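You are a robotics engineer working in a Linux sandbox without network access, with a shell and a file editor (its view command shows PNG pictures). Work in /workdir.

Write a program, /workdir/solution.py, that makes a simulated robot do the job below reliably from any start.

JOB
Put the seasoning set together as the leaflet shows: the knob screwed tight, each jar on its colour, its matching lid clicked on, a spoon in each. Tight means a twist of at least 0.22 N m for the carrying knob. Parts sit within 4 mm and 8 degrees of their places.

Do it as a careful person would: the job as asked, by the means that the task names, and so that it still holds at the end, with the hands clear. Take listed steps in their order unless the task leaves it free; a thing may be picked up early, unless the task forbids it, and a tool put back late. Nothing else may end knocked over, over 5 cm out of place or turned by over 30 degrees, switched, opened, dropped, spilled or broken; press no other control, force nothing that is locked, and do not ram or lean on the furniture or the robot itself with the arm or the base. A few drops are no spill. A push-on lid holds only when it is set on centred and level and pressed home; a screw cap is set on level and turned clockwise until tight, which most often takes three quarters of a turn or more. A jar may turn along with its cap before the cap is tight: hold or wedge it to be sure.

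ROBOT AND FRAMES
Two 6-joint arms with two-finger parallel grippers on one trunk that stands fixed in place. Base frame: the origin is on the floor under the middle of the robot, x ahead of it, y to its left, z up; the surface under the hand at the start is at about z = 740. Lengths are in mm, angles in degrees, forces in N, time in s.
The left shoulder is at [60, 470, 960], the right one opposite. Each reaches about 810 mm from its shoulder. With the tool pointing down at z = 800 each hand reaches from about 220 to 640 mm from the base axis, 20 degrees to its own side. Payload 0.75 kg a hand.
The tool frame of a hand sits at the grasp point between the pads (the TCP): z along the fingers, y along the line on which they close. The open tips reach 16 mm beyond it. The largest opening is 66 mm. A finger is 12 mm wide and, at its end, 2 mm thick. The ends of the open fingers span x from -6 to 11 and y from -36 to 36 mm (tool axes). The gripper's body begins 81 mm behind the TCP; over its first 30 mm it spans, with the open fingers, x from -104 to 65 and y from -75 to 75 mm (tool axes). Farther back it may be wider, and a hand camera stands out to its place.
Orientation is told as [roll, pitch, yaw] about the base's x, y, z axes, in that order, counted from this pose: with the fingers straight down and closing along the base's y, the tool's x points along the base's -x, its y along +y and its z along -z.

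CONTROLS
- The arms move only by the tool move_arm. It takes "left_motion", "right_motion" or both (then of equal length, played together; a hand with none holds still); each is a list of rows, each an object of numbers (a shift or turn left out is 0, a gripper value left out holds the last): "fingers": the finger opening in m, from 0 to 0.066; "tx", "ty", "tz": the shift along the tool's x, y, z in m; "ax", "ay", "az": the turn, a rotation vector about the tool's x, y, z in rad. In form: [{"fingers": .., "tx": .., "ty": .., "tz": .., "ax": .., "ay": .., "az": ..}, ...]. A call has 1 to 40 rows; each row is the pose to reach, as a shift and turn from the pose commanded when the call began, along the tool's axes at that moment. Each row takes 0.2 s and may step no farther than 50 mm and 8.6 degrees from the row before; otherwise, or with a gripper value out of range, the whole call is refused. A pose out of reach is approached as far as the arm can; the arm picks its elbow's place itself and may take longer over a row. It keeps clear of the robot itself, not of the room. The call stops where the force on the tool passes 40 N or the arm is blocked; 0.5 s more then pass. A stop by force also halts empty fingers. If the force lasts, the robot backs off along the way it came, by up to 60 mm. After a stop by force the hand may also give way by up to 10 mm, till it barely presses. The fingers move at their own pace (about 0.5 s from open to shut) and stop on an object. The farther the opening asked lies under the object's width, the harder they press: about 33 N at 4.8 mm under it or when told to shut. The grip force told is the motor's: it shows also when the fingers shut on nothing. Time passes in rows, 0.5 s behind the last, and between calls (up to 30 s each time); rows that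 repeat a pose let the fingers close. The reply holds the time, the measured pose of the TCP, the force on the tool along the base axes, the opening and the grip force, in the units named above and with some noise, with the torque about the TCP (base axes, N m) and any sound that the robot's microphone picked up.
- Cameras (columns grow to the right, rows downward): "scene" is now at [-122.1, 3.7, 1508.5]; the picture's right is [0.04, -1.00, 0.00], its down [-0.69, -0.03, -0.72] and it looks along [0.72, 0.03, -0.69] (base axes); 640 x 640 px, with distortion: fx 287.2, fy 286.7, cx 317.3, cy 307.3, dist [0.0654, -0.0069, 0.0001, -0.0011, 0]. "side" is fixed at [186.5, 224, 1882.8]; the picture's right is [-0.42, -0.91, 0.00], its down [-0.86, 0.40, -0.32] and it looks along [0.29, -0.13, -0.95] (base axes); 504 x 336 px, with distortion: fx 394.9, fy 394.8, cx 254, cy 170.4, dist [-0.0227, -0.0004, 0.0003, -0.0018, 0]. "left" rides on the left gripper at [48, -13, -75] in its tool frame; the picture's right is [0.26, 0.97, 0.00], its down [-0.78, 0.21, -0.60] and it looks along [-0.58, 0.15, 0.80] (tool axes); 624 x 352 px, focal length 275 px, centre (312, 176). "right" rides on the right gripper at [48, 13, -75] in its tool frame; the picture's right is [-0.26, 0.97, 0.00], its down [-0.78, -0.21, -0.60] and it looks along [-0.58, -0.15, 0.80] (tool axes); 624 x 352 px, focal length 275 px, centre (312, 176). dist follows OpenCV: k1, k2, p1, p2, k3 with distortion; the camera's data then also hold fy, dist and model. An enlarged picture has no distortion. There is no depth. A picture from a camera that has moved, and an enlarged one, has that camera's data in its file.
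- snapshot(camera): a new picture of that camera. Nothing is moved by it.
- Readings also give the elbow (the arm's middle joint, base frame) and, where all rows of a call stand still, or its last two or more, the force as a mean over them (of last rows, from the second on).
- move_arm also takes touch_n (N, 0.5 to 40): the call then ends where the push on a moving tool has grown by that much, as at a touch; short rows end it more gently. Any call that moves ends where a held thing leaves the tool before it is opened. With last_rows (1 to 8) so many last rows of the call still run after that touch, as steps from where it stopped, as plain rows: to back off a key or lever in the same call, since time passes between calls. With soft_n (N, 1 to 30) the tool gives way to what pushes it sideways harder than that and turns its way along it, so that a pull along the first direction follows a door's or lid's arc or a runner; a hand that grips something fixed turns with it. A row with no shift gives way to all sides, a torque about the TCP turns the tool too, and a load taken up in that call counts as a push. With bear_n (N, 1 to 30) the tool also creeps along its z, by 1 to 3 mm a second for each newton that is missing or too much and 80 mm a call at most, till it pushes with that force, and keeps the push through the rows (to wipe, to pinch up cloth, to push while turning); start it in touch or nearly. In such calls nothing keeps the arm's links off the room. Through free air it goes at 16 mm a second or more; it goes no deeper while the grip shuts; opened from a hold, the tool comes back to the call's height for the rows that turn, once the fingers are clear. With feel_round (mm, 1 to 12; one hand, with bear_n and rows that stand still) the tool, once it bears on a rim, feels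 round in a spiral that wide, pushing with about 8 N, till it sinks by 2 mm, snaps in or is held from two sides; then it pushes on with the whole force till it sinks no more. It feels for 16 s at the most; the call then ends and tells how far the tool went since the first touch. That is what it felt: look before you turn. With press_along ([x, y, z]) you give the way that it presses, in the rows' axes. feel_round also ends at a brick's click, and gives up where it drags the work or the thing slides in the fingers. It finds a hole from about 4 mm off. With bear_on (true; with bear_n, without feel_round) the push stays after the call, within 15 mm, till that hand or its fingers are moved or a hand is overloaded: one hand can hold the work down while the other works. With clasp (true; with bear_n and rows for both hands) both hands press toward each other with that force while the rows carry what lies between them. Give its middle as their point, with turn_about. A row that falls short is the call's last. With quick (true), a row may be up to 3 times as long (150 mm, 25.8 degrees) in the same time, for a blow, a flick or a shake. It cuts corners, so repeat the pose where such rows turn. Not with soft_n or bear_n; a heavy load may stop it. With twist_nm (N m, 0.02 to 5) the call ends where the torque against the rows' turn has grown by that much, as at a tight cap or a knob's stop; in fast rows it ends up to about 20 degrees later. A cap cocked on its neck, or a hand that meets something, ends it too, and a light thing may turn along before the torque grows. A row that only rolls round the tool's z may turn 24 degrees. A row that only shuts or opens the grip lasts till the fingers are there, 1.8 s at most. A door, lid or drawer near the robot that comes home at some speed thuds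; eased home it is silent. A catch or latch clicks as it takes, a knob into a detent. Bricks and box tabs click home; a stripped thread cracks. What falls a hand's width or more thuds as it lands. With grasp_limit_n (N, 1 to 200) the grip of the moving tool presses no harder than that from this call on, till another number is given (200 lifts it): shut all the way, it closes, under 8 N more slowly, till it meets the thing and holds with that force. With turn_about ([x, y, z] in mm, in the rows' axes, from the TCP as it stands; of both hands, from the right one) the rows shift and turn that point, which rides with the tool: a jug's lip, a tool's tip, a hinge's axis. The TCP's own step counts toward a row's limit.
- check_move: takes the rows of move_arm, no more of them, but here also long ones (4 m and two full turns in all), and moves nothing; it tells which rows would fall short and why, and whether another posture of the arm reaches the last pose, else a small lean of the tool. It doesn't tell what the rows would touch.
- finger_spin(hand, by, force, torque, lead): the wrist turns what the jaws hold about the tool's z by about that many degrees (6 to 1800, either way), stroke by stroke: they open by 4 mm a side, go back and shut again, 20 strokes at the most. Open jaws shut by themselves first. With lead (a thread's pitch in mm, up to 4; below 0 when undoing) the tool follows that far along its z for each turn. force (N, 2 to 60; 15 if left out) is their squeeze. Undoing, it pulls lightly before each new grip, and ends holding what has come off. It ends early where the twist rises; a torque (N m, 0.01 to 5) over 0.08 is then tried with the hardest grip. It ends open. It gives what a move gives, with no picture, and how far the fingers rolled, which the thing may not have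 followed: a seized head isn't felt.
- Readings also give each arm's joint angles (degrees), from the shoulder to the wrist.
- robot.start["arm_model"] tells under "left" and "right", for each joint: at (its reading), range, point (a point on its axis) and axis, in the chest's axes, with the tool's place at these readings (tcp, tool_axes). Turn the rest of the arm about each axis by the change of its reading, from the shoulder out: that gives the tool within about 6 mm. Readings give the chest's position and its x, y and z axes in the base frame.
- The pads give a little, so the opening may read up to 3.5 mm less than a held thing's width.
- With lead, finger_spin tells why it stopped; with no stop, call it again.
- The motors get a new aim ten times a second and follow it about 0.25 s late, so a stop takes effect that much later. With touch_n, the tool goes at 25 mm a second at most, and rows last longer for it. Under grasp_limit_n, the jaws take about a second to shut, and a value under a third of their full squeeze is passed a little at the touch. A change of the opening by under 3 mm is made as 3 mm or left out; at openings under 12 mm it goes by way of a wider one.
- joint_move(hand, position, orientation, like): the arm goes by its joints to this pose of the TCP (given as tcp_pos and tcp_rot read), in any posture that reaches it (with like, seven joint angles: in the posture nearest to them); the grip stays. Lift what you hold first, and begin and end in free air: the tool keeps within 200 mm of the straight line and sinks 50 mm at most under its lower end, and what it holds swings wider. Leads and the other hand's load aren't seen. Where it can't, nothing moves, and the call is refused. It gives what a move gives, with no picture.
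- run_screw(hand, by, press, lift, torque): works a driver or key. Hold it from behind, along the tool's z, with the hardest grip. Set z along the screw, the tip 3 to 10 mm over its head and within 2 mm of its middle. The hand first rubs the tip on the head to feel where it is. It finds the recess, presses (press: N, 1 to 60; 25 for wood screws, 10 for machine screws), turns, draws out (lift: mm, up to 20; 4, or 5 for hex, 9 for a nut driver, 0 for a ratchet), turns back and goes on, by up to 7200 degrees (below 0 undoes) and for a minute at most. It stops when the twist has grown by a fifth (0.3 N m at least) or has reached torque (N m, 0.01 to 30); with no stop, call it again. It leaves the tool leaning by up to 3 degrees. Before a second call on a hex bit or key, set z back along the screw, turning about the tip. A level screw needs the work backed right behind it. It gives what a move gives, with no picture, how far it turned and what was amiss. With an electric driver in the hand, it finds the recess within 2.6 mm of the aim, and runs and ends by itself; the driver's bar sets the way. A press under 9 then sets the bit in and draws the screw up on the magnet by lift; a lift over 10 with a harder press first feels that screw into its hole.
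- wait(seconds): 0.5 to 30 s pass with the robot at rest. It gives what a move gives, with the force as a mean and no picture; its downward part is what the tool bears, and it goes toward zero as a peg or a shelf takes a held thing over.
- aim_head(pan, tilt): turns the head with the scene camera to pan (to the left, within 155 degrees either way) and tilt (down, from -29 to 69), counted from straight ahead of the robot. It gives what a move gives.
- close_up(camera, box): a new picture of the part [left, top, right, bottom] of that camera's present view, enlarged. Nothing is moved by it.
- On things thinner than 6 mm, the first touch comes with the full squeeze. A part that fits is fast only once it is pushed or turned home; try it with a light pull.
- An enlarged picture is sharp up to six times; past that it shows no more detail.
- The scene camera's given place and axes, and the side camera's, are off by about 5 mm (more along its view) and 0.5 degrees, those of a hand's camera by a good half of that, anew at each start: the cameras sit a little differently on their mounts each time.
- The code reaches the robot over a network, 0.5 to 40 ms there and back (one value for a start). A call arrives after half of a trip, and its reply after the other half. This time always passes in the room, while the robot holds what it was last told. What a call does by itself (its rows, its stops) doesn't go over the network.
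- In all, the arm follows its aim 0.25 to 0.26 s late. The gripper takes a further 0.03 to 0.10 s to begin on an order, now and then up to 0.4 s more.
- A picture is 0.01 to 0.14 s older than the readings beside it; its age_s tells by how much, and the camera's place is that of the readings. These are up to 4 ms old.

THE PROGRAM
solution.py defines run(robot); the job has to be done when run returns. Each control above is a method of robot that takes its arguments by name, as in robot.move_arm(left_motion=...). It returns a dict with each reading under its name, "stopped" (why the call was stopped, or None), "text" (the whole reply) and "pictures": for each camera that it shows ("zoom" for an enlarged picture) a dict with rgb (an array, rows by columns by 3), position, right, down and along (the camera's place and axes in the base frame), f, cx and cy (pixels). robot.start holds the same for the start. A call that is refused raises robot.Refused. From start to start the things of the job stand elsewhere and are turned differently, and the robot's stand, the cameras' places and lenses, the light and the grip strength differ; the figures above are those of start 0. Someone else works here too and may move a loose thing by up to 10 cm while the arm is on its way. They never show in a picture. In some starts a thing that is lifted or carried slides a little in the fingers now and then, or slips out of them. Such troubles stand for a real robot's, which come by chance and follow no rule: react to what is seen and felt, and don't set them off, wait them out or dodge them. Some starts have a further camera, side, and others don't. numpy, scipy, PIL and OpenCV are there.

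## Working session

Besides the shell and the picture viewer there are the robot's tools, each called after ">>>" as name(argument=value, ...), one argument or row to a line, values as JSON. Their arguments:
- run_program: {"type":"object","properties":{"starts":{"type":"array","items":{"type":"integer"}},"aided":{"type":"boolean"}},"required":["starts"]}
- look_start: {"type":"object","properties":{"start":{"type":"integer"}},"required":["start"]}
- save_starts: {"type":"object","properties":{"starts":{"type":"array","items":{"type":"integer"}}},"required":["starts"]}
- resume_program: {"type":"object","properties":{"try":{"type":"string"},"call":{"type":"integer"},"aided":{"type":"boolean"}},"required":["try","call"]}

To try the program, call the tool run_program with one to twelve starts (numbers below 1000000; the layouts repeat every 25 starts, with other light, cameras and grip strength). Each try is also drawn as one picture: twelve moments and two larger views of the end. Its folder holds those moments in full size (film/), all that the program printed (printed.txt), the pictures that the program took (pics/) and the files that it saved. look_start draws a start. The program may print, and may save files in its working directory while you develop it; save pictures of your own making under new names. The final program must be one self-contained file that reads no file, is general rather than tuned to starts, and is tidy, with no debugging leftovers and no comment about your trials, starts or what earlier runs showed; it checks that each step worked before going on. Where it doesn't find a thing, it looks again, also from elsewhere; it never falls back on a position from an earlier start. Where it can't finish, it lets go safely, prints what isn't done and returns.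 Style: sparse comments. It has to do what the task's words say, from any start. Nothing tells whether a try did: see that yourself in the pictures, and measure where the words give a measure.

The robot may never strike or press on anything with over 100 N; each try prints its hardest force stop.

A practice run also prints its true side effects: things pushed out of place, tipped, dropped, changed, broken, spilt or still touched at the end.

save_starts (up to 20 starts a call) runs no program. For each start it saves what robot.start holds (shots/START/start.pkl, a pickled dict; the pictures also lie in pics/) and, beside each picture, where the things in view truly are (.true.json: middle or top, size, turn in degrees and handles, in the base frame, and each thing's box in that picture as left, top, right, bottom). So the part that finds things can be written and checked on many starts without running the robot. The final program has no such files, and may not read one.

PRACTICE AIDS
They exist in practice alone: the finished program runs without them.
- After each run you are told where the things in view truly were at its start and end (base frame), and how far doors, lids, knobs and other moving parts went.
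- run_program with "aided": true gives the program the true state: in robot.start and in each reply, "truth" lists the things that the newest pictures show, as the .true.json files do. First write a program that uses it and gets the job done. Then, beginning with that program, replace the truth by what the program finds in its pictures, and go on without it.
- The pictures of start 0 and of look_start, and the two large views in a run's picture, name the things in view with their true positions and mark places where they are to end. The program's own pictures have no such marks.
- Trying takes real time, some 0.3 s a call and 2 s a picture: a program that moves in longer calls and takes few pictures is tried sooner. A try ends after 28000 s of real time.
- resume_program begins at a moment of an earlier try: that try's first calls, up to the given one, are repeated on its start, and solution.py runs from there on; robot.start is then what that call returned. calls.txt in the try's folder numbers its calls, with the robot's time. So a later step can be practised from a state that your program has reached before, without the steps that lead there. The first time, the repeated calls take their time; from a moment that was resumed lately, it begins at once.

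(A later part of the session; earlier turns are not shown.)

```bash
cd /workdir && cat src/35_search.py src/40_arm.py src/50_room.py
```

```text
# ---------------------------------------------------------------- finding things

AREA = np.array([[170.0, -590.0], [790.0, 610.0]])
FOUND, SURE = 0.44, 0.6


def shown(views, colour, points, others=(), alike=()):
    """The share of the points that show the colour, of those not behind the others nor before what is alike."""
    found = seen = 0
    for view in views:
        uv, sight = view.project(points), 1
        if others:
            sight = view.visible(points, others, -1.0) & view.visible(view.on_level(uv, TABLE), alike, -1.5)
        found = found + (sample(view.colours[colour], uv) * sight).sum(-1)
        seen = seen + (sample(view.colours['clear'], uv) * sight).sum(-1)
    return found / (seen + 0.15 * points.shape[-2])


def likeness(views, thing, T, others=()):
    """How much more the thing's colours show on it than round it, were it at T."""
    total = 0
    for colour, shape in thing.looks.items():
        core, halo = (apply(T, points) for points in shape.core_and_halo())
        alike = [o for o in others if colour in o.looks or colour in COLOURS and o.kind == 'stand']
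        total = total + shown(views, colour, core, others, alike) - 0.7 * shown(views, colour, halo, others, alike)
    return total / len(thing.looks)


def overlap(thing, others):
    """How deep the thing reaches into any of the others."""
    points = apply(thing.world, thing.shape.cloud(max(thing.shape.radius / 8, 2.0)))
    return -min([0.0] + [o.shape.distance(apply(inv(o.world), points)).min() for o in others
                         if norm(o.middle - thing.middle) < o.shape.radius + thing.shape.radius])


def refine(views, thing, others, shift=8.0, turn=None):
    """Fits a thing to the views, resting unless a turn is given; tells how well its edges and colours then agree."""
    views = [v for v in views if sample(v.colours['clear'], v.project(apply(thing.world, thing.shape.cloud(15.0)))).any()]
    free = {v.camera.parent: freedom(2.5, 0.1) for v in views[1:]}
    free[thing] = thing.unturned(adjoint(pose(thing.shape.middle)) @ freedom(shift, turn)) if turn else thing.resting(shift)
    outlines, _ = fit([(v, [thing], shift) for v in views], free, others)
    faint = 0.75 if thing.kind == 'jar' else 1
    return float(np.sqrt(support(outlines) * max(likeness(views, thing, thing.world, others), 0) / faint))


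def candidates(views, thing, stances, spots, step, others):
    """The few poses of the thing, in these stances on these spots, that its colours speak for most."""
    thing.T = stances[0]
    colour, shape = next(iter(thing.looks.items()))
    stances = shifted(stances, -apply(stances, shape.middle) * (1, 1, 0))
    probes = apply(stances[::len(stances) // 3 + 2], shape.core_and_halo()[0][:8])
    spots = spots[np.max([shown(views, colour, points + spots[:, None]) for points in probes], 0) > 0.2]
    poses = shifted(stances[:, None], spots)
    scores, poses = np.concatenate([likeness(views, thing, row) for row in poses]), poses.reshape(-1, 4, 4)
    marks = apply(poses, thing.shape.middle + np.outer((-0.3, 0.3), UP) * thing.shape.hi[2]).reshape(-1, 6)
    rough = []
    for _ in range(60):
        if scores.max(initial=0) < 0.1:
            break
        i = np.argmax(scores)
        scores[norm(marks - marks[i]) < 4 * step] = 0
        thing.T = poses[i]
        if overlap(thing, others) < 4 + step / 2 and all(norm(thing.middle - p) > 25 for p in thing.not_at):
            rough.append((likeness(views, thing, thing.T, others), thing.T))
    rough.sort(key=lambda r: -r[0])
    return [T for score, T in rough[:5] if score > max(0.7 * rough[0][0], 0.05)]


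def search(views, thing, others):
    """Looks for the thing all over the table; leaves it at the best match and tells how good that is."""
    step = max(3.0, thing.shape.radius / 14)
    spots = np.stack(np.meshgrid(*(np.arange(a, b, step) for a, b in AREA.T), [TABLE]), -1).reshape(-1, 3)
    for board in others:
        if board.kind in ('peg board', 'stand', 'guard') and thing.kind not in PERIODS:
            hi = board.shape.boxes[0][1]
            spots[np.all(np.abs(apply(inv(board.world), spots)[:, :2]) < hi[:2], 1), 2] = board.pos[2] + hi[2]
    best = 0.0, thing.T
    for way, stances in enumerate(thing.stances()):
        usual = way == 0 or thing.kind == 'spoon'
        for thing.T in candidates(views, thing, stances, spots, step, others) if usual or best[0] < SURE else ():
            score = refine(views, thing, others, 1.5 * step) * (1 if usual else 0.85)
            if score > best[0] and overlap(thing, others) < 5:
                best = score, thing.T
    score, thing.T = best
    return score


def settle(views, thing, others):
    """Finds how a thing near its supposed place stands, lies or leans; tells how good the match is."""
    stable, k = np.concatenate(thing.stances())[:, :3, :3], np.arange(201)
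    turns = np.concatenate([stable, rot(2, 137.5 * k) @ rot(1, np.arccos(1 - k / 100) / DEG)])
    poses, each = pose(thing.middle, turns) @ pose(-thing.shape.middle), np.arange(len(turns))
    steps, rim = np.array(list(itertools.product((0, -1, 1), repeat=3))), thing.shape.cloud(6.0)
    for size in (16, 12, 8, 6, 4, 2, 2):
        trials, thing.T = shifted(poses[:, None], size * steps), poses[-1]
        sunk = TABLE - apply(poses, rim)[..., 2].min(1, keepdims=True) - size * steps[:, 2]
        scores = likeness(views, thing, trials) - 0.03 * np.maximum(sunk - 2, 0) - 0.001 * np.abs(sunk)
        poses, scores = trials[each, scores.argmax(1)], scores.max(1)
    tool, results = views[1].camera.parent, []
    last, scores[0] = tool.T, 1
    for k in range(30):
        among = (each < len(stable)) == (k < 18)
        i = np.argmax(np.where(among, scores, -2))
        if scores[i] > -1:
            thing.T, tool.T = poses[i], last
            scores[among & (angle_between(turns[:, :, 2], thing.axis) < 22)] = -1
            for shift in (5, 2):
                score = refine(views, thing, others, shift, 2 * shift)
            sunk = TABLE - apply(thing.T, rim)[:, 2].min()
            leaning = np.abs(np.arccos(stable[:, 2, 2]) / DEG - angle_between(thing.axis, UP)).min() > 10
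            score -= 0.02 * max(sunk - 4, 0) + 0.02 * max(overlap(thing, others) - 4, 0) + 0.06 * leaning
            results.append((score, thing.T))
    score, thing.T = max(results, key=lambda r: r[0])
    if thing.axis[2] > 0.98 and thing.pos[2] < TABLE + 4 and thing.kind != 'spoon':
        thing.T = flat(*thing.middle[:2])
    return score


# ---------------------------------------------------------------- the arms

UPPER_ARM, FOREARM, HAND, ELBOW_BEND = 305.9, 300.0, 199.7, 11.31
LOWEST, HIGHEST = np.array([[-100, -98, 28, -125, 11, -168], [100, 68.5, 165, 125, 121, 168]], float)
SAG = np.array([0, 0.118, 0.086, 0.6, 0.38, 0])           # degrees per N m of the arm's own weight
GIVE = np.array([0, 0.27, 0.25, 2.0, 1.0, 0])             # degrees per N m of a load
FRICTION = np.array([0.13, 0.65, 0.33, 0.1, 0.15, 0.18])  # degrees by which a joint trails its aim
TOOL_DOWN = np.diag([-1.0, 1.0, -1.0])
WIDE = 66.0


class Mishap(Exception):
    """A step that did not work and may be tried again."""


def eased(count):
    """Fractions of a way that start and end gently, about `count` at full pace."""
    steps = np.ones(int(np.ceil(max(count - 1, 0))) + 2)
    steps[[0, -1]] = 0.6, 0.4
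    return np.cumsum(steps) / steps.sum()


def gripper_points(width):
    return np.vstack([PALM.cloud(10.0)] + [FINGERS[s].cloud(6.0) + (0, s * width / 2, 0) for s in FINGERS])


class Arm:
    """One arm. Its joints q are the true ones: the readings plus calibrated offsets."""

    def __init__(self, robot, side):
        self.robot, self.side, self.sign = robot, side, 1 if side == 'left' else -1
        self.shoulder = np.array([60, 470 * self.sign, 960.0])
        self.offset, self.bias, self.way, self.load = np.zeros(6), np.zeros(6), np.zeros(6), 0.0
        self.tool, self.held, self.hold, self.parked, self.clicked = Frame(pose()), None, None, False, False
        self.fingers = {s: Frame(pose(), self.tool, FINGERS[s]) for s in FINGERS}
        self.body = [Frame(pose(), self.tool, PALM), *self.fingers.values()]
        self.read(robot.start)
        self.mount = inv(self.tool.T) @ camera_pose(robot.start['pictures'][side])
        self.camera = Frame(self.mount.copy(), self.tool)
        self.resume()

    def links(self, q):
        """The tool's pose, the joints' axes, the wrist and the elbow."""
        A = rot(2, q[..., 0])
        B = A @ rot(1, q[..., 1] + q[..., 2])
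        C = B @ rot(2, q[..., 3])
        R = C @ rot(1, q[..., 4]) @ rot(2, q[..., 5])
        elbow = self.shoulder + (A @ rot(1, q[..., 1] + ELBOW_BEND))[..., 2] * UPPER_ARM
        wrist = elbow + B[..., 2] * FOREARM
        axes = A[..., 2], A[..., 1], A[..., 1], B[..., 2], C[..., 1], R[..., 2]
        return pose(wrist + R[..., 2] * HAND, R), axes, wrist, elbow

    def radial(self, points):
        return norm((points - self.shoulder)[..., :2])

    def fk(self, q):
        return self.links(q)[0]

    def ik(self, T, stretch=605.5):
        R = T[..., :3, :3]
        w = T[..., :3, 3] - R[..., 2] * HAND - self.shoulder
        d = np.clip(norm(w), np.abs(w[..., 2]) + 20, stretch)
        bend = np.arccos(np.clip((d * d - UPPER_ARM ** 2 - FOREARM ** 2) / (2 * UPPER_ARM * FOREARM), -1, 1))
        lean = np.arccos(w[..., 2] / d) - np.arctan2(FOREARM * np.sin(bend), UPPER_ARM + FOREARM * np.cos(bend))
        M = (rot(2, heading(w)) @ rot(1, (lean + bend) / DEG)).swapaxes(-1, -2) @ R
        return np.stack([heading(w), lean / DEG - ELBOW_BEND, bend / DEG + ELBOW_BEND, heading(M[..., 2]),
                         np.arccos(np.clip(M[..., 2, 2], -1, 1)) / DEG,
                         np.arctan2(M[..., 2, 1], -M[..., 2, 0]) / DEG], -1)

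    def reaches(self, T):
        q, wrist = self.ik(T), apply(T, (0, 0, -HAND))
        clear_of_head = (wrist[..., 0] > 170) | (self.sign * wrist[..., 1] > 300)
        return np.all((q > LOWEST) & (q < HIGHEST), -1) & clear_of_head

    def droop(self, q):
        T, axes, wrist, elbow = self.links(q)
        pivots = self.shoulder, self.shoulder, elbow, wrist, wrist, wrist

        def torques(point):
            return np.array([np.cross(UP, point - pivot) @ axis for pivot, axis in zip(pivots, axes)]) * 9.81e-3

        own = 0.9 * (torques(elbow) + torques(wrist)) * (0, 1, 1, 0, 0, 0) + 0.8 * torques(apply(T, (-8, 0, -100)))
        return SAG * own + GIVE * self.load * torques(T[:3, 3])

    def read(self, reply):
        roll, pitch, yaw = reply[self.side + '_tcp_rot']
        self.locate(pose(reply[self.side + '_tcp_pos'], rot(2, yaw) @ rot(1, pitch) @ rot(0, roll) @ TOOL_DOWN))
        self.width, self.twist = reply[self.side + '_gripper_width'], -self.fk(self.q - self.offset)[:3, 2] @ reply[self.side + '_ft_torque']
        self.clicked |= any(sound in str(reply.get('heard')) for sound in ('click', 'snap'))
        for s, finger in self.fingers.items():
            finger.T = pose((0, s * self.width / 2, 0))
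        return reply

    def locate(self, reading):
        self.q = self.ik(reading, 605.9) + self.offset
        self.tool.T = self.fk(self.q)

    def adjust(self, offset):
        change, self.offset = offset - self.offset, offset
        self.q, self.goal, self.wish = self.q + change, self.goal + change, self.wish + change
        self.tool.T = self.fk(self.q)

    def aim_for(self, q):
        return self.fk(q - self.offset - self.droop(q) + FRICTION * self.way + self.bias)

    def resume(self):
        """Takes up from where the arm stands, after a call that left its command unknown."""
        self.goal, self.wish, self.synced = self.q, self.q + self.bias, False
        self.aim = self.aim_for(self.q)

    def sync(self):
        """Makes the robot's commanded pose known again by an absolute move."""
        aim = self.aim_for(self.goal)
        turn = Rotation.from_matrix(aim[:3, :3] @ TOOL_DOWN).as_euler('xyz', degrees=True)
        like = np.insert(self.goal * [-self.sign, 1, 1, -self.sign, 1, -self.sign], 2, 0)
        try:
            self.read(self.robot.joint_move(hand=self.side, position=aim[:3, 3].tolist(), orientation=turn.tolist(),
                                            like=like.tolist()))
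            self.aim, self.synced = aim, True
        except self.robot.Refused:
            pass

    def send(self, aims, width=None, **options):
        rows = []
        for aim in aims:
            twist = to_twist(inv(self.aim) @ aim) * [1e-3, 1e-3, 1e-3, 1, 1, 1]
            rows.append(dict(zip(('tx', 'ty', 'tz', 'ax', 'ay', 'az'), twist.tolist())))
            if width is not None:
                rows[-1]['fingers'] = float(np.clip(width, 0, WIDE)) / 1000
        reply = self.read(self.robot.move_arm(**{self.side + '_motion': rows}, **options))
        self.aim, self.parked = aims[-1], False
        if reply['stopped']:
            self.load = max(self.load, 0)
            self.resume()
        return reply

    def follow(self, path, width=None):
        """Runs through joint positions, aiming so as to make up for sag and friction."""
        aims = [self.aim]
        for q in path:
            change = q + self.bias - self.wish
            self.way = np.where(np.abs(change) > 0.015, np.sign(change), self.way)
            self.goal, self.wish, last = q, q + self.bias, aims[-1]
            step = to_twist(inv(last) @ self.aim_for(q))
            parts = int(max(norm(step[:3]) / 48, norm(step[3:]) / DEG / 8.3)) + 1
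            aims += [last @ from_twist(step * (k + 1) / parts) for k in range(parts)]
        aims = aims[1:]
        while aims:
            count = next((k for k, aim in enumerate(aims[:40]) if norm(to_twist(inv(self.aim) @ aim)[3:]) > 2.7), 40)
            stopped = self.send(aims[:count], width)['stopped']
            if stopped or norm((self.aim_for(self.q) - self.aim)[:3, 3]) > 25:
                self.resume()
                self.sync()
                raise Mishap(f'the {self.side} arm did not get through: {stopped or "it fell short"}')
            aims = aims[count:]

    def straight(self, q, end, pace=30.0):
        """Joint positions that lead the tool from q to a pose in a straight line."""
        start = self.fk(q)
        step = to_twist(inv(start) @ end)
        count = max(norm(step[:3]) / pace, norm(step[3:]) / DEG / (pace / 5))
        path = self.ik(np.array([start @ from_twist(step * s) for s in eased(count)]), 601)
        return list(np.clip(q + wrap(path - q), LOWEST - (9, 1, 9, 40, 99, 2), HIGHEST + (9, 1, 9, 40, 0, 2)))

    def swing(self, a, b):
        """Joint positions from a to b, each joint at an even pace."""
        poses = self.fk(np.linspace(a, b, 13))
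        steps = np.array([to_twist(inv(p) @ r) for p, r in zip(poses, poses[1:])])
        count = 12 * max(norm(steps[:, :3]).max() / 42, norm(steps[:, 3:]).max() / DEG / 7.5, abs(b[2] - a[2]) / 100)
        return [a + (b - a) * s for s in eased(count * (1 + 3 * self.load))]

    def move(self, T, pace=30.0, width=None):
        self.follow(self.straight(self.goal, T, pace), width)

    def lift(self, by, pace=15.0):
        self.move(shifted(self.fk(self.goal), by * UP), pace)

    def roll(self, to, pace, **options):
        """Turns the last joint alone to that angle; tells why it stopped, if it did."""
        turn = to - self.goal[5]
        aims = self.aim @ flat(0, 0, turn * eased(abs(turn) / pace), 0)
        self.goal, self.wish = self.goal + np.eye(6)[5] * turn, self.wish + np.eye(6)[5] * turn
        return self.send(aims, **options)['stopped']

    def press(self, force):
        """Pushes straight down by aiming beyond the goal as far as that force would bend the arm."""
        start, end, aims = self.load, -force / 9.81, []
        for self.load in start + (end - start) * eased(3 * abs(end - start)):
            aims.append(self.aim_for(self.goal))
        return self.send(aims)['stopped']

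    def miss(self, point=(0, 0, 10)):
        return apply(self.tool.T, point) - apply(self.fk(self.goal), point)

    def trim(self, point=(0, 0, 10), gain=0.7):
        """Lets waist, shoulder and wrist make up, in the next move, for what the point now misses."""
        joints = [0, 1, 4]
        nudged = apply(self.fk(self.goal + np.eye(6)[joints]), point) - apply(self.fk(self.goal), point)
        change = np.linalg.solve(nudged @ nudged.T + 0.3 * np.eye(3), nudged @ -np.maximum(self.miss(point), (-9, -9, -3)))
        self.bias[joints] += np.clip(gain * change, -1.5, 1.5)

    def rest(self):
        """Stops pressing: aims at where the tool is."""
        self.goal, self.wish, self.way = self.q, self.q + self.bias, np.zeros(6)
        self.follow([self.goal])

    def grip(self, width):
        self.send([self.aim], width)
        for _ in range(3):
            before = self.width
            if abs(before - width) < 2.5:
                break
            self.send([self.aim])
            if abs(self.width - before) < 0.4:
                break

    def view(self, points=None, zoom=2.5):
        """A picture from the hand camera, enlarged round the points if any are given."""
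        if points is None:
            picture = self.robot.snapshot(camera=self.side)['pictures'][self.side]
        else:
            P = apply(inv(self.camera.world), points)
            box = crop(P[:, :2] / np.maximum(P[:, 2:], 20) * 275 + (312, 176), (624, 352), zoom)
            picture = self.robot.close_up(camera=self.side, box=box)['pictures']['zoom']
        self.locate(camera_pose(picture) @ inv(self.mount))
        return View(picture, self.camera, [*self.fingers.values(), *self.other.body])

    def view_from(self, T, picture=None):
        """A view that stays where it is, with the tool at T; blank if no picture is given."""
        tool = Frame(T.copy())
        picture = picture or {'rgb': np.zeros((352, 624, 3)), 'f': 275, 'cx': 312, 'cy': 176}
        return View(picture, Frame(self.camera.T, tool), [Frame(f.T, tool, f.shape) for f in self.fingers.values()])

    def still(self):
        picture = self.view().picture
        return self.view_from(self.tool.T, picture)

    def outline(self, T, width, held=True):
        """Points on the gripper, the forearm and what is held, for these tool poses."""
        parts = [gripper_points(width)]
        if held and self.held:
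            parts.append(apply(self.held.T, self.held.shape.cloud(7.0)))
        _, _, wrist, elbow = self.links(self.ik(T))
        line = wrist[..., None, :] + (elbow - wrist)[..., None, :] * np.linspace(0, 1, 16)[:, None]
        forearm = [line + corner for corner in itertools.product((-25, 25), (-25, 25), (-40, 30))]
        return np.concatenate([apply(T, np.vstack(parts)), line - 40 * UP] + forearm, -2)

    def gap(self, points):
        """How near each set of points comes to this arm, up to 40 mm."""
        tree = cKDTree(self.outline(self.tool.T, self.width))
        return np.minimum(tree.query(points, distance_upper_bound=40)[0].min(-1), 40)


# ---------------------------------------------------------------- room to move in

CELL, CORNER, CELLS = 2.0, np.array([60.0, -800.0]), (440, 800)
MARGINS = np.array([0, 2, 4, 8, 12, 18, 26])
GRID = np.dstack([CORNER + CELL * np.indices(CELLS).transpose(1, 2, 0), np.full(CELLS, TABLE)])
TRUNK = Frame(pose(), None, Shape().box((-200, -600, 700), (140, 600, 912)))
SURROUNDINGS = (200 * ((GRID[..., 0] > 820) | (np.abs(GRID[..., 1]) > 720)) + 175 * (GRID[..., 0] < 144)).astype(np.float32)


def cells(points):
    index = ((points[..., :2] - CORNER) / CELL + 0.5).astype(int)
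    return np.clip(index[..., 0], 0, CELLS[0] - 1), np.clip(index[..., 1], 0, CELLS[1] - 1)


def grown(image, radius):
    size = 2 * int(round(radius)) + 1
    return cv2.dilate(image, cv2.getStructuringElement(cv2.MORPH_ELLIPSE, (size, size)))


def stamped(points):
    heights = np.zeros(CELLS, np.float32)
    np.maximum.at(heights, cells(points), (points[:, 2] - TABLE).astype(np.float32))
    return cv2.morphologyEx(heights, cv2.MORPH_CLOSE, np.ones((3, 3)))


def bare_table(view):
    """The largest table-coloured part of the picture that no sharp edge divides."""
    contrast = np.sqrt(blur(view.tensor[..., 0] + view.tensor[..., 2], 1.2))
    table = np.uint8((view.colours['table'] > 0.5) & (contrast < 0.012 + 1.5 * np.median(contrast)))
    _, labels, stats, _ = cv2.connectedComponentsWithStats(cv2.erode(table, np.ones((5, 5))))
    return grown(np.float32(labels == np.argmax(np.r_[0, stats[1:, cv2.CC_STAT_AREA]])), 5)


def unexplained(clutter, things):
    """The clutter without the patches that lie close round these things."""
    count, patches = cv2.connectedComponents(np.uint8(clutter > 0))
    near = grown(stamped(np.vstack([apply(t.world, t.shape.cloud()) for t in things])), 20) > 0
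    return clutter * np.isin(patches, [k for k in range(1, count) if near[patches == k].mean() < 0.85])


def carve(overview, views, things):
    """The table's extent, and the greatest heights that unknown things on it can have."""
    points, tables = GRID[::2, ::2], {view: bare_table(view) for view in [overview, *views]}

    def empty(points, views):
        return np.any([(sample(tables[v], v.project(points)) > 0.8) & ((points - v.camera.pos) @ v.camera.axis > 20)
                       for v in views], 0)

    bare = empty(points, [overview])
    surface = cv2.fillConvexPoly(np.uint8(bare), cv2.convexHull(np.argwhere(bare)[:, ::-1].astype(np.int32)), 1)
    odd = (sample(overview.colours['clear'], overview.project(points)) > 0.9) & (cv2.erode(surface, np.ones((5, 5))) > 0)
    odd &= ~empty(points, tables)
    odd[odd] = overview.visible(points[odd], things, -9.0, glass=False)
    odd = cv2.morphologyEx(np.uint8(odd), cv2.MORPH_OPEN, np.ones((7, 7))) > 0
    levels = np.arange(10, 251, 10)
    above = empty(points[odd][:, None] + levels[:, None] * UP, tables)
    heights = np.zeros(odd.shape, np.float32)
    heights[odd] = np.where(above.any(1), levels[above.argmax(1)], levels[-1])
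    return np.kron(surface, np.ones((2, 2), np.uint8)), unexplained(np.kron(heights, np.ones((2, 2), np.float32)), things)


class Relief:
    """Heights above the table, grown by each of the margins. All below them counts as solid."""

    def __init__(self, heights):
        self.heights, layers = heights, []
        for margin, step in zip(MARGINS, np.diff(MARGINS, prepend=0)):
            heights = grown(heights, step / CELL)
            layers.append(np.where(heights > 0, heights + 0.8 * margin, 1.0) + TABLE)
        self.layers = np.stack(layers, -1).astype(np.float32)

    def open(self, points):
        """Whether the points keep well away from everything, the table included."""
        return (self.clearance(points) >= 18) & (points[..., 2].min(-1) > TABLE + 17)

    def clearance(self, points):
        """The largest margin that each set of points keeps; below zero for a collision."""
        kept = (points[..., 2:] > self.layers[cells(points)]).all(-2).sum(-1)
        return np.r_[-5, MARGINS][kept]
```

```bash
cd /workdir && cat src/60_eyes.py
```

```text
# ---------------------------------------------------------------- getting about and keeping track of things

TURNS = np.arange(0, 360, 7.5)


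def strain(q, load=0.0):
    """How awkward a posture is. With the elbow nearly straight, friction reads as a large force."""
    return (q[..., 5] / 130) ** 2 + (q[..., 3] / 70) ** 2 + (np.maximum(58 + 50 * load - q[..., 2], 0) / 14) ** 2


class Eyes:
    """Knows where the things and the obstacles are, and moves the hands between them."""

    def __init__(self, robot):
        self.robot = robot
        self.arms = self.left, self.right = Arm(robot, 'left'), Arm(robot, 'right')
        self.left.other, self.right.other = self.right, self.left
        self.things, self.missing, self.wanted, self.head = [], [], (), None
        self.surface, self.clutter = np.zeros(CELLS, np.uint8), np.zeros(CELLS, np.float32)
        self.failures, self.random = 0, np.random.default_rng(0)

    def varied(self, cost):
        """Costs that are shaken more after each failure, so that a new try differs from the last."""
        return cost + min(self.failures, 3) * 1.2 * self.random.random(np.shape(cost))

    def others(self, thing):
        return [t for t in self.things if t is not thing]

    def holder(self, thing):
        return next((arm for arm in self.arms if arm.tool in thing.chain()), None)

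    def heights(self, without=()):
        clouds = [apply(t.world, t.shape.cloud()) for t in self.things if not self.holder(t) and t not in without]
        return np.max([SURROUNDINGS, self.clutter, stamped(np.vstack(clouds + [np.zeros((1, 3))]))], 0)

    def relief(self, without=(), arm=None):
        heights = self.heights(without)
        if arm is not None and not arm.parked:
            heights = np.maximum(heights, grown(stamped(arm.outline(arm.tool.T, arm.width)), 8))
        return Relief(heights)

    def route(self, arm, T, width):
        """The rise, swing and fall that lead to a pose over everything in the way, no higher than needed."""
        relief, ends = self.relief(), np.array([arm.goal, arm.ik(T, 601)])
        poses, routes = arm.fk(ends), []
        for level in [*np.arange(poses[:, 2, 3].min(), 1100, 15), 1100, 1150]:
            rise, fall = ([q] + (arm.straight(q, pose((*P[:2, 3], level), P[:3, :3])) if level > P[2, 3] + 1 else [])
                          for q, P in zip(ends, poses))
            swing = arm.swing(rise[-1], fall[-1])
            points = arm.outline(arm.fk(np.linspace(rise[-1], fall[-1], 2 * len(swing))), width)
            if relief.open(points).all() or level >= 1100:
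                gaps = arm.other.gap(np.concatenate([arm.outline(arm.fk(np.array(rise + fall)), width), points]))
                routes.append((gaps.min() - min(gaps[0], gaps[len(rise)]), gaps.min(), rise[1:], swing, fall[-2::-1]))
                if routes[-1][0] > -3:
                    break
        loss, gap, *parts = max(routes, key=lambda r: r[0])
        if loss < -3 and gap < 15:
            raise Mishap(f'the {arm.other.side} arm is in the way')
        return parts

    def travel(self, arm, T, width=None):
        rise, swing, fall = self.route(arm, T, max(arm.width, width or 0))
        arm.bias = np.zeros(6)
        if not arm.synced or width is not None and abs(width - arm.width) > 2:
            arm.follow(rise)
            rise = []
        if not arm.synced:
            arm.sync()
        arm.follow(rise + swing + fall, width)
        if norm(arm.miss()) > 11 + 20 * arm.load:
            arm.resume()
            raise Mishap(f'the {arm.side} arm did not arrive')

    def park(self, *arms):
        for arm in sorted(arms, key=lambda a: -a.tool.pos[2]):
            if not arm.parked:
                self.travel(arm, pose((300, 560 * arm.sign, 1040), TOOL_DOWN), None if arm.held else WIDE)
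                arm.parked = True

    def viewpoints(self, arm, point, distance, tilts, spins=(0,)):
        """Poses from which the hand camera sees the point clear of the fingers, and their costs."""
        spot = apply(arm.camera.T, distance * unit((0, -0.33, 1)))
        grid = np.array(list(itertools.product(TURNS[::2], tilts, spins)), float)
        R = rot(2, grid[:, 0]) @ rot(1, 180 - grid[:, 1]) @ rot(2, grid[:, 2])
        poses = pose(point - R @ spot, R)
        poses = poses[arm.reaches(poses)]
        poses = poses[self.relief(arm=arm.other).open(arm.outline(poses, WIDE))]
        return poses, strain(arm.ik(poses))

    def overview(self):
        """The whole work area, joined from enlarged pictures of the head camera."""
        self.park(*self.arms)
        if self.head is None:
            self.robot.aim_head(pan=0, tilt=45)
            picture = self.robot.snapshot(camera='scene')['pictures']['scene']
            self.head = Frame(camera_pose(picture))
            view = View(picture, self.head)
            uv = view.project(list(itertools.product((185, 810), (-590, 620), (TABLE, TABLE + 110))))
            lo, hi, side = np.maximum(uv.min(0), 0), np.minimum(uv.max(0), view.size), round(view.f / 2)
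            columns, rows = (np.linspace(a, b - side, int(np.ceil((b - a - 8) / (side - 8)))) for a, b in zip(lo, hi))
            self.tiles = [[int(x), int(y), int(x) + side, int(y) + side] for x in columns for y in rows]
        tiles = [self.robot.close_up(camera='scene', box=box)['pictures']['zoom'] for box in self.tiles]
        return View(mosaic(tiles), self.head, [TRUNK])

    def group(self, thing):
        """The thing and all that it carries."""
        return [t for t in self.things if thing in t.chain()]

    def lose(self, thing):
        for each in self.group(thing):
            each.attach(None)
            each.doubtful = True
            self.things.remove(each)
            self.missing.append(each)

    def take_stock(self, view, needed=FOUND):
        """Searches the view for all that is missing."""
        absent = set()
        for thing in list(self.missing):
            last = thing.T
            score = 0 if thing.name in absent else search([view], thing, self.things)
            if score > needed - 0.07 * min(self.failures, 3) * (thing in self.wanted):
                self.missing.remove(thing)
                self.things.append(thing)
                if not thing.doubtful:
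                    self.clutter = unexplained(self.clutter, [thing])
                thing.doubtful |= score < SURE or not thing.upright and thing.kind != 'spoon'
                self.note('found ' + thing.name, view, [Outline(view, thing, self.things)], thing.middle.round())
            else:
                thing.T = last
                absent.add(thing.name)

    def track(self, view, thing):
        """Follows a large thing, with all that it carries, that may have been pushed some way."""
        last, results = thing.T, []
        for turn, radius in [(0, 8)] + [(turn, 120) for turn in (0, 9, -9, 18, -18, 27, -27, 36, -36)]:
            thing.T = last @ flat(0, 0, turn, 0)
            for shift in (radius, 4):
                outlines, _ = fit([(view, self.group(thing), shift)], {thing: freedom((shift, shift, 0.5), (0.2, 0.2, 3))}, self.things)
            results.append((support(outlines), thing.T))
            if results[-1][0] > 0.6:
                break
        thing.T = max(results, key=lambda r: r[0])[1]

    def survey(self):
        """Checks from the head that the loose things are where they were, and searches for those that are not."""
        view = self.overview()
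        for thing in [t for t in self.things if t.parent is None]:
            last = thing.T
            if thing.kind in ('stand', 'rack', 'peg board'):
                self.track(view, thing)
            elif view.visible(apply(last, thing.shape.cloud(6.0)), self.others(thing)).mean() > 0.75:
                if refine([view], thing, self.others(thing)) < FOUND - 0.05:
                    thing.T = last
                    self.lose(thing)
        self.take_stock(view)
        return view

    def hunt(self, things, overview, enough=any):
        """Searches with the hand cameras until enough of the things turn up, first where the head cannot see."""
        near = (grown(self.surface, 15) > 0) & (grown(self.heights(), 0) < 30)
        spots = GRID[::10, ::10][near[::10, ::10]] + 12 * UP
        spots = spots[np.all((spots[:, :2] > AREA[0]) & (spots[:, :2] < AREA[1]), 1)]
        worth = np.where(overview.visible(spots, self.things, -8.0), 0.01, 1.0)
        for thing in things:
            worth += 0.3 * (norm(spots - thing.middle) < 110)
        close = norm(spots[:, None] - spots) < 90
        for _ in range(14):
            if enough(thing in self.things for thing in things):
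                return
            i = np.argmax((close @ worth) * (worth > 0.3 * worth.max()))
            arm = min(self.arms, key=lambda a: a.radial(spots[i]))
            self.park(arm.other)
            poses, cost = self.viewpoints(arm, spots[i], 260, (0, 15, 30, 45), (-60, 0, 60))
            poses, cost = poses[np.argsort(cost)[:70]], np.sort(cost)[:70]
            seen = [arm.view_from(T).visible(spots[close[i]], self.things, -4.0) for T in poses]
            if seen:
                best = np.argmax(np.dot(seen, worth[close[i]]) / (1 + 0.05 * cost))
                self.travel(arm, poses[best], WIDE)
                self.take_stock(arm.still(), FOUND + 0.05)
                worth[np.flatnonzero(close[i])[seen[best]]] *= 0.01
            worth[close[i]] *= 0.5

    def look_at(self, arm, thing, near=np.zeros((0, 4, 4))):
        """Brings the hand's camera to see the thing: from one of the near poses if they will do, else from a new side."""
        near = near[arm.reaches(near)]
        near = near[self.relief(arm=arm.other).open(arm.outline(near, WIDE))]
        poses, cost = self.viewpoints(arm, thing.middle, 210, (0, 15, 30, 45, 55), (-60, 0, 60))
        cost += 7 + 3 * poses[:, 2, 2] + 6 * ramp(norm((poses @ arm.camera.T)[:, :3, 3] - arm.camera.pos), 170, 60)
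        best = np.argsort(cost)[:40]
        poses, cost = np.concatenate([near, poses[best]]), np.r_[0.1 * np.arange(len(near)), cost[best]]
        if not len(poses):
            raise Mishap(f'the {arm.side} hand cannot get a view of the {thing.name}')
        points = apply(thing.world, thing.shape.cloud(thing.shape.radius / 3))
        seen = [(view.visible(points, self.others(thing), -1.0) & view.inside(view.project(points), 12)).mean()
                for view in map(arm.view_from, poses)]
        self.travel(arm, poses[np.argmin(self.varied(cost) + 14 * ramp(np.array(seen), 0.8, 0))], WIDE)

    def examine(self, thing):
        """Settles how a thing rests by looking at it closely from two sides."""
        arm, views = min(self.arms, key=lambda a: a.radial(thing.pos)), []
        self.park(arm.other)
        for _ in range(2):
            self.look_at(arm, thing)
            views.append(arm.still())
        last, thing.doubtful = thing.T, False
        score = settle(views, thing, self.others(thing))
        for view in views:  #!
            self.note('examine ' + thing.name, view, [Outline(view, thing, self.things)], round(score, 2), thing.middle.round(), thing.axis.round(2))
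        if score < FOUND:
            thing.T = last
            thing.not_at.append(thing.middle)
            self.lose(thing)
            raise Mishap(f'the {thing.name} is not where it seemed to be')

    def locate(self, *things):
        """One of these things, searched for if need be."""
        if not any(thing in self.things for thing in things):
            self.wanted = things
            self.hunt(things, self.survey())
        found = [thing for thing in things if thing in self.things]
        if not found:
            raise Mishap(f'the {things[0].name} is nowhere to be seen')
        return found

    def calibrate_camera(self, arm):
        """Finds where the camera sits on the hand from the look of the open fingers."""
        picture = self.robot.close_up(camera=arm.side, box=[170, 50, 454, 210])['pictures']['zoom']
        results = []
        for depth in (0, -3.5, 3.5, -7, 7):
            arm.camera.T = arm.mount @ pose((0, 0, depth))
            outlines, _ = fit([(View(picture, arm.camera), list(arm.fingers.values()), 6)],
                              {arm.camera: freedom((2.5, 2.5, 3.5), 0.2)})
            results.append((support(outlines), arm.camera.T))
        arm.camera.T = max(results, key=lambda r: r[0])[1]

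    def solve_offsets(self, sightings, overview):
        """Finds the joints' offsets from where the tools were seen to be, and shifts the scene to suit."""
        centre = flat(500, 0)
        prior = np.r_[np.tile((1, 1, 1, 3, 3, 3), 2), 10, 10, 1]

        def shift(x):
            return centre @ flat(*x[12:], 0) @ inv(centre)

        def misfit(x):
            rows = [x / prior]
            for arm, reading, view, whiten in sightings:
                tool = arm.fk(reading + (x[:6] if arm is self.left else x[6:12]))
                rows.append(whiten @ to_twist(inv(shift(x) @ view.camera.parent.T) @ tool))
            return np.concatenate(rows)

        x = least_squares(misfit, np.zeros(15), loss='soft_l1', f_scale=2).x
        for frame in self.things + [overview.camera] + [s[2].camera.parent for s in sightings]:
            frame.T = shift(x) @ frame.T
        self.left.adjust(x[:6])
        self.right.adjust(x[6:12])

    def calibrate_arms(self, stand, overview):
        """Looks at the things from several postures to learn the joints' offsets; returns the views."""
        sightings = []
        for arm in self.arms:
            self.park(arm.other)
            marks = sorted((t for t in self.things if t.kind in ('lid', 'guard', 'rack')), key=lambda t: arm.radial(t.pos))
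            poses, first = [], []
            for mark in [stand] + marks[:3 if arm is self.right else 2]:
                found, cost = self.viewpoints(arm, mark.pos + 25 * UP, 270, (0, 15, 30, 45), (-70, 0, 70))
                poses += list(found[np.argsort(cost)][np.sort(cost) < 3])
                first = first or len(poses)
            q, chosen = arm.ik(np.array(poses)) * (2, 1.5, 1.5, 1, 1, 0.7), [0]
            while len(chosen) < 7:
                chosen.append(np.argmax(norm(q[:first if len(chosen) < 4 else None, None] - q[chosen]).min(1)))
            for k, i in enumerate(chosen[:2] + sorted(chosen[2:], key=lambda i: q[i, 5] * np.sign(-q[chosen[1], 5]))):
                with contextlib.suppress(Mishap):
                    self.travel(arm, poses[i], WIDE)
                view = arm.still()
                tool, bodies = view.camera.parent, [stand] if k < 2 else self.things
                for radius in (50 if k < 2 else 20, 0):
                    outlines, spread = fit([(view, bodies, radius)], {tool: freedom(8, 3)}, self.things)
                self.note('calibrate', view, outlines)
                if support(outlines) > 0.5:
                    whiten = np.linalg.inv(np.linalg.cholesky(2 * spread[tool] + freedom(0.8, 0.2) ** 2))
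                    sightings.append((arm, arm.q - arm.offset, view, whiten))
                    self.solve_offsets(sightings, overview)
        views = [s[2] for s in sightings]
        fit([(view, self.things, 0) for view in views + [overview]],
            {self.head: freedom(4, 0.4), **{t: t.resting(3) for t in self.things}, **{v.camera.parent: freedom(2, 0.5) for v in views}})
        self.solve_offsets(sightings, overview)
        return views
```

```bash
cd /workdir && cat src/70_hands.py
```

```text
# ---------------------------------------------------------------- picking and placing

STEEP = (0, 10, 20, 28, -10, -20, -30)
TILTS = STEEP + (36, 42, 46, 49, 52, -42, -49)
UNDER = tuple(range(90, 271, 10))
ASKEW = tuple(sign * tilt for tilt in range(46, 157, 5) for sign in (1, -1))
SPOON_GRIPS = {'stem': ASKEW, 'spoon': ASKEW}
Goal = collections.namedtuple('Goal', 'poses costs hovers')
Plan = collections.namedtuple('Plan', 'cost arm grip grasp')


def grasps(grip, tilts):
    """Tool poses in a part's frame, by tilt from its axis and by turn about it. The guard's hub holds in eight turns."""
    height, depth, _ = GRIPS[grip]
    R = rot(2, TURNS[3::6] if grip == 'guard' else TURNS) @ rot(1, 180 - np.asarray(tilts, float)[:, None])
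    return pose(UP * height - R @ (0 if grip == 'knob' else 3, 0, 16 - depth), R)


def opening(grip, spare=24):
    return min(GRIPS[grip][2] + spare * (0.55 if grip == 'stem' else 1), WIDE)


def crowding(clearance):
    return np.interp(clearance, (-5, 0, 2, 4, 8, 12, 18, 26), (np.inf, 40, 12, 5, 2, 0.8, 0.3, 0))


def corners(thing):
    return apply(thing.world, list(itertools.product(*zip(thing.shape.lo, thing.shape.hi))))


class Hands(Eyes):
    """What the two arms do with single things."""

    reserved = np.zeros(CELLS, bool)

    def rate(self, arm, poses, width, relief, via=(), load=0.0):
        """The cost of each pose: infinite if it, or one on the way to it, is out of reach or blocked."""
        cost = np.full(poses.shape[:-2], np.inf)
        able = np.all([arm.reaches(T) for T in (poses, *via)], 0)
        if able.any():
            cost[able] = crowding(relief.clearance(arm.outline(poses[able], width, False)))
            cost[able] += sum(strain(arm.ik(T[able]), load) for T in (poses, *via)) / 1.5
        return cost

    def rate_take(self, arm, thing, grip, G, relief):
        T = thing.world @ G
        cost = self.rate(arm, T, opening(grip), relief, [shifted(T, 30 * UP)], WEIGHTS.get(grip, 0))
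        cost += 2 * ~arm.reaches(backed(T, 70)) + 5 * (grip == 'spoon' and not thing.upright)
        return cost + (np.arccos(np.clip(-T[..., 2, 2], -1, 1)) / DEG / 30) ** 2 + (T[..., 2, 1] / 0.25) ** 2

    def rate_put(self, arm, goal, grip, G, relief):
        G = G[..., None, :, :]
        cost = self.rate(arm, goal.poses @ G, opening(grip, 14), relief, [goal.hovers @ G], WEIGHTS.get(grip, 0))
        return goal.costs + cost + (np.maximum(62 - arm.ik(goal.hovers @ G)[..., 2], 0) / 8) ** 2

    def plan(self, thing, goal, arms, grips):
        """The best arm and grasp for bringing a thing to the goal, if there is any."""
        relief, best = self.relief([thing]), None
        for arm, (grip, tilts) in itertools.product(arms, grips.items()):
            G = grasps(grip, tilts)
            cost = self.varied(self.rate_take(arm, thing, grip, G, relief))
            keep = np.isfinite(cost) & (cost.argsort(1).argsort(1) < max(2, 500 // len(goal.poses) if goal else 1))
            keep &= cost < cost.min() + 15
            G, cost = G[keep], cost[keep]
            if len(G) and goal:
                cost += self.rate_put(arm, goal, grip, G, relief).min(1)
            if len(G) and cost.min() < (best.cost if best else np.inf):
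                best = Plan(cost.min(), arm, grip, G[np.argmin(cost)])
        return best

    def choose(self, arm, goal):
        """Which of the goal's poses suits the thing as it is held."""
        cost = self.rate_put(arm, goal, arm.hold, inv(arm.held.T), self.relief())
        if not np.isfinite(cost.min()):
            raise Mishap(f'there is no room to put the {arm.held.name} down')
        return np.argmin(cost)

    def room(self, without):
        """For each cell, the distance to the nearest obstacle or to the table's edge."""
        free = (self.heights(without) == 0) & ~self.reserved & (grown(1 - self.surface, 4) == 0)
        return cv2.distanceTransform(np.uint8(free), cv2.DIST_L2, 5) * CELL

    def free_places(self, thing, arm, user):
        """Places on the table where one arm can put the thing so that the user can take it well."""
        spots, room = GRID[::4, ::4].reshape(-1, 3), self.room(self.group(thing))
        spare = room[cells(spots)] - (40 if thing.kind == 'spoon' else thing.shape.hi[0])
        cost = np.interp(spare, (8, 15, 25, 45), (np.inf, 6, 2.5, 0)) + 0.002 * norm(spots - thing.pos)
        cost += (np.maximum(user.radial(spots) - 490, 0) / 60) ** 2 + (np.maximum(300 - spots[:, 0], 0) / 40) ** 2
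        cost += (np.maximum(arm.radial(spots) - 600, 0) / 50) ** 2 + (np.maximum(300 - user.radial(spots), 0) / 30) ** 2
        cost[(arm.radial(spots) > 700) | (norm(spots - thing.pos) < 30 * (thing.parent is None))] = np.inf
        stances = thing.stances()[1][::2] if thing.kind == 'spoon' else flat(0, 0, TURNS[::2], 0)
        poses, costs = [], []
        for _ in range(6):
            i = np.argmin(cost)
            poses += list(shifted(stances, spots[i]))
            costs += [cost[i]] * len(stances)
            cost[norm(spots - spots[i]) < 45] = np.inf
        poses = np.array(poses)
        spare = room[cells(apply(poses, thing.shape.cloud(10.0)))].min(1)
        return Goal(poses, costs + crowding(spare - 3), shifted(poses, 25 * UP))

    def sight(self, arm, thing, shift):
        """Measures a thing on the table, and its neighbours, from where the hand is."""
        view, last = arm.view(), thing.T
        outlines, _ = fit([(view, [thing], 2 * shift)], {thing: thing.resting(shift)}, self.things)
        self.note('sight ' + thing.name, view, outlines, (thing.T - last)[:3, 3].round(1))
        if support(outlines) < 0.42:
            thing.T = last
            self.lose(thing)
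            raise Mishap(f'the {thing.name} is not where it was')
        for other in self.others(thing) if shift > 5 else ():
            last = other.T
            if other.parent is None and norm(other.middle - thing.middle) < 70 + other.shape.radius:
                if refine([view], other, self.others(other), 5) < FOUND + 0.1:
                    other.T = last

    def play(self, arm, amount):
        """How the held thing may have moved between the fingers."""
        thing = arm.held
        basis = freedom((amount, 0.25, amount), (0.3, amount, 0.3 + amount / 4))
        return thing.unturned(adjoint(inv(thing.T) @ pose((3, 0, 10))) @ basis)

    def holds(self, arm):
        return abs(arm.width - GRIPS[arm.hold][2] + 1.2) < (2.4 if arm.hold == 'stem' else 3.5)

    def check_hold(self, arm):
        """Makes sure that the thing is still in the fingers, and sees whether it has slid."""
        thing, before = arm.held, arm.held.T.copy()
        if not self.holds(arm):
            raise Mishap(f'the {thing.name} is not in the hand')
        view = arm.view()
        outlines, _ = fit([(view, [thing], 9)], {thing: self.play(arm, 4)}, self.things)
        slid = to_twist(inv(before) @ thing.T)
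        self.note('hold ' + thing.name, view, outlines, slid)
        if norm(slid[:3]) < 3 and norm(slid[3:]) < 3 * DEG:
            thing.T = before
            fit([(view, [thing], 0)], {thing: self.play(arm, 0.8)}, self.things)

    def close_on(self, arm, thing, grip, G):
        """Goes the last stretch to the grasp and shuts the fingers."""
        arm.trim()
        T = thing.world @ G
        arm.move(T, 12)
        miss = (inv(arm.tool.T) @ T)[:3, 3]
        arm.grip(0)
        arm.hold = grip
        self.note('gripped', None, None, thing.name, arm.width, miss.round(1))
        if not self.holds(arm):
            arm.grip(opening(grip))
            arm.move(backed(T, 30), 15)
            raise Mishap(f'the fingers missed the {thing.name}')
        return shifted(inv(G), miss * (1, 0, 1))

    def pick(self, thing, plan):
        """Looks at the thing and lifts it as planned. Does nothing more if the look shows the plan to be poor."""
        _, arm, grip, G = plan
        self.park(arm.other)
        before = self.rate_take(arm, thing, grip, G, self.relief([thing]))
        self.look_at(arm, thing, np.array([shifted(backed(thing.world @ G, back), UP * rise)
                                           for rise in (0, 25, 50, 80) for back in (70, 100, 130, 40, 10)]))
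        self.sight(arm, thing, 10)
        if self.rate_take(arm, thing, grip, G, self.relief([thing])) > before + 6:
            return False
        T = thing.world @ G
        self.travel(arm, backed(T, 35) if arm.reaches(backed(T, 35)) else shifted(T, 30 * UP), opening(grip))
        if grip != 'stem':
            self.sight(arm, thing, 3)
        thing.T = self.close_on(arm, thing, grip, G)
        thing.parent, arm.held, arm.load = arm.tool, thing, WEIGHTS.get(grip, 0)
        arm.lift(25)
        self.check_hold(arm)
        return True

    def release(self, arm, parent=None):
        thing, arm.load = arm.held, 0
        arm.rest()
        thing.attach(parent)
        arm.held = None
        arm.grip(opening(arm.hold, 14))

    def stand_off(self, arm, T):
        """A pose straight behind this one from which the hand can travel, clear of the other arm."""
        poses = np.array([backed(T, back) for back in range(70, 161, 30)])
        return poses[np.argmax(arm.other.gap(arm.outline(poses, WIDE)))]

    def plan_handover(self, giver, goal):
        """Where the giver should hold the thing out, and how the other hand should take it for the goal."""
        thing, taker, grip = giver.held, giver.other, giver.held.kind
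        G = grasps(grip, (0,) if grip == 'knob' else TILTS if grip == 'spoon' else STEEP)[:, ::2].reshape(-1, 4, 4)
        giving = cKDTree(apply(inv(thing.T), gripper_points(opening(giver.hold, 14))))
        gap = giving.query(apply(G, gripper_points(opening(grip))))[0].min(1)
        cost = crowding(gap - 3) + (np.arccos(-G[:, 2, 2].clip(-1, 1)) / DEG / 25) ** 2
        G, cost = G[np.argsort(cost)[:60]], np.sort(cost)[:60]
        cost += self.rate_put(taker, goal, grip, G, self.relief()).min(1)
        grid = np.array(list(itertools.product(TURNS[::2], range(15, 100, 20), TURNS[::2])), float)
        R = rot(2, grid[:, 0]) @ rot(1, 180 - grid[:, 1]) @ rot(2, grid[:, 2])
        offers = pose(np.array(list(itertools.product((340, 420), (-60, 0, 60), (1010, 1060))), float)[:, None], R).reshape(-1, 4, 4)
        offers = offers[giver.reaches(offers) & giver.reaches(backed(offers, 160))]

        def awkward(arm, T):
            return strain(arm.ik(T)) + 12 * np.maximum(arm.sign * T[..., 1, 2] + 0.3, 0)

        offers = offers[np.argsort(awkward(giver, offers))[:2500]]
        takes = (offers @ thing.T)[:, None] @ G
        cost = cost + awkward(giver, offers)[:, None] + awkward(taker, takes) + 4 * np.maximum(takes[..., 2, 2] + 0.3, 0)
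        cost[~(taker.reaches(takes) & taker.reaches(backed(takes, 160)))] = np.inf
        i, k = np.unravel_index(np.argmin(self.varied(cost)), cost.shape)
        self.note('handover', None, None, thing.name, cost[i, k].round(1), offers[i][:3, 2:].T.round(2).tolist(), takes[i, k][:3, 2].round(2), G[k][:3, 2].round(2))
        if not np.isfinite(cost[i, k]):
            raise Mishap(f'the {thing.name} cannot be passed to the other hand')
        return offers[i], G[k]

    def hand_over(self, giver, goal):
        thing, taker = giver.held, giver.other
        offer, G = self.plan_handover(giver, goal)
        self.travel(giver, offer)
        self.check_hold(giver)
        self.travel(taker, self.stand_off(taker, thing.world @ G), WIDE)
        for back, width in ((60, WIDE), (28, opening(thing.kind))):
            taker.move(backed(thing.world @ G, back), 15, width)
            view = taker.view()
            view.blockers = list(taker.fingers.values())
            outlines, _ = fit([(view, [thing, *giver.fingers.values()], back / 5)],
                              {giver.tool: freedom(back / 15, 0.7), thing: self.play(giver, 0.7)}, giver.body)
            self.note('take ' + thing.name, view, outlines, to_twist(inv(giver.fk(giver.q)) @ giver.tool.T))
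        grasped = self.close_on(taker, thing, thing.kind, G)
        self.release(giver, taker.tool)
        thing.T, taker.held, taker.load = grasped, thing, WEIGHTS.get(thing.kind, 0)
        giver.move(self.stand_off(giver, giver.fk(giver.goal)), 20)
        self.park(giver)
        self.check_hold(taker)
        return taker

    def set_down(self, arm, goal):
        thing, target = arm.held, goal.poses[self.choose(arm, goal)]
        self.travel(arm, shifted(target @ inv(thing.T), 22 * UP))
        self.check_hold(arm)
        arm.trim()
        arm.move(shifted(target @ inv(thing.T), -2 * UP), 8)
        self.release(arm)
        thing.T = shifted(target, (thing.pos - target[:3, 3]) * (1, 1, 0))
        arm.lift(25)

    def relocate(self, thing, user, depth=0):
        """Puts the thing where the user can take it easily, standing it up if it has fallen over."""
        for _ in range(3):
            self.make_sure_of(thing)
            goals = {arm: self.free_places(thing, arm, user) for arm in self.arms}
            grips = SPOON_GRIPS if thing.kind == 'spoon' else {thing.kind: TILTS}
            plans = [p for arm, goal in goals.items() if (p := self.plan(thing, goal, [arm], grips))]
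            if not thing.upright and thing.kind != 'spoon' and (p := self.plan(thing, None, self.arms, {thing.kind + ' foot': UNDER})):
                plans.append(p._replace(cost=p.cost + 20))
            if not plans:
                break
            plan = min(plans, key=lambda p: p.cost)
            self.note('relocate', None, None, thing.name, plan.arm.side, plan.grip, round(plan.cost, 1))
            if self.pick(thing, plan):
                arm = plan.arm if plan.grip in grips else self.hand_over(plan.arm, goals[plan.arm.other])
                return self.set_down(arm, goals[arm])
        near = [t for t in self.others(thing) if t.parent is None and t.kind not in PERIODS and norm(t.middle - thing.middle) < 130]
        if depth or not near:
            raise Mishap(f'the {thing.name} cannot be taken where it is')
        other = min(near, key=lambda t: self.varied(norm(t.middle - thing.middle) / 10 - t.shape.hi[2] / 10))
        self.relocate(other, min(self.arms, key=lambda a: a.radial(other.pos)), 1)

    def make_sure_of(self, thing):
        self.locate(thing)
        if thing.doubtful and thing.kind not in PERIODS:
            self.examine(thing)

    def fetch(self, thing, goal, arms, tilts, limit=14):
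        """Gets the thing into one of these hands, held so that it can go to the goal."""
        for moves in range(6):
            if self.holder(thing):
                return self.holder(thing)
            self.make_sure_of(thing)
            plan = self.plan(thing, goal, arms, {thing.kind: tilts})
            self.note('fetch', None, None, thing.name, plan and (plan.arm.side, round(float(plan.cost), 1), plan.grasp[:3, 2].round(2)))
            lying_spoon = thing.kind == 'spoon' and not thing.upright
            if plan and plan.cost < limit + 8 * moves:
                self.pick(thing, plan)
            elif lying_spoon and (plan := self.plan(thing, None, [a.other for a in arms], SPOON_GRIPS)):
                self.note('for handover', None, None, plan.arm.side, plan.grip, round(float(plan.cost), 1), (thing.world @ plan.grasp)[:3, 2].round(2))
                if self.pick(thing, plan):
                    self.hand_over(plan.arm, goal)
            else:
                user = min(arms, key=lambda a: a.radial(thing.pos))
                self.relocate(thing, user.other if thing.kind == 'spoon' else user)
        raise Mishap(f'there is no good way to take the {thing.name}')
```

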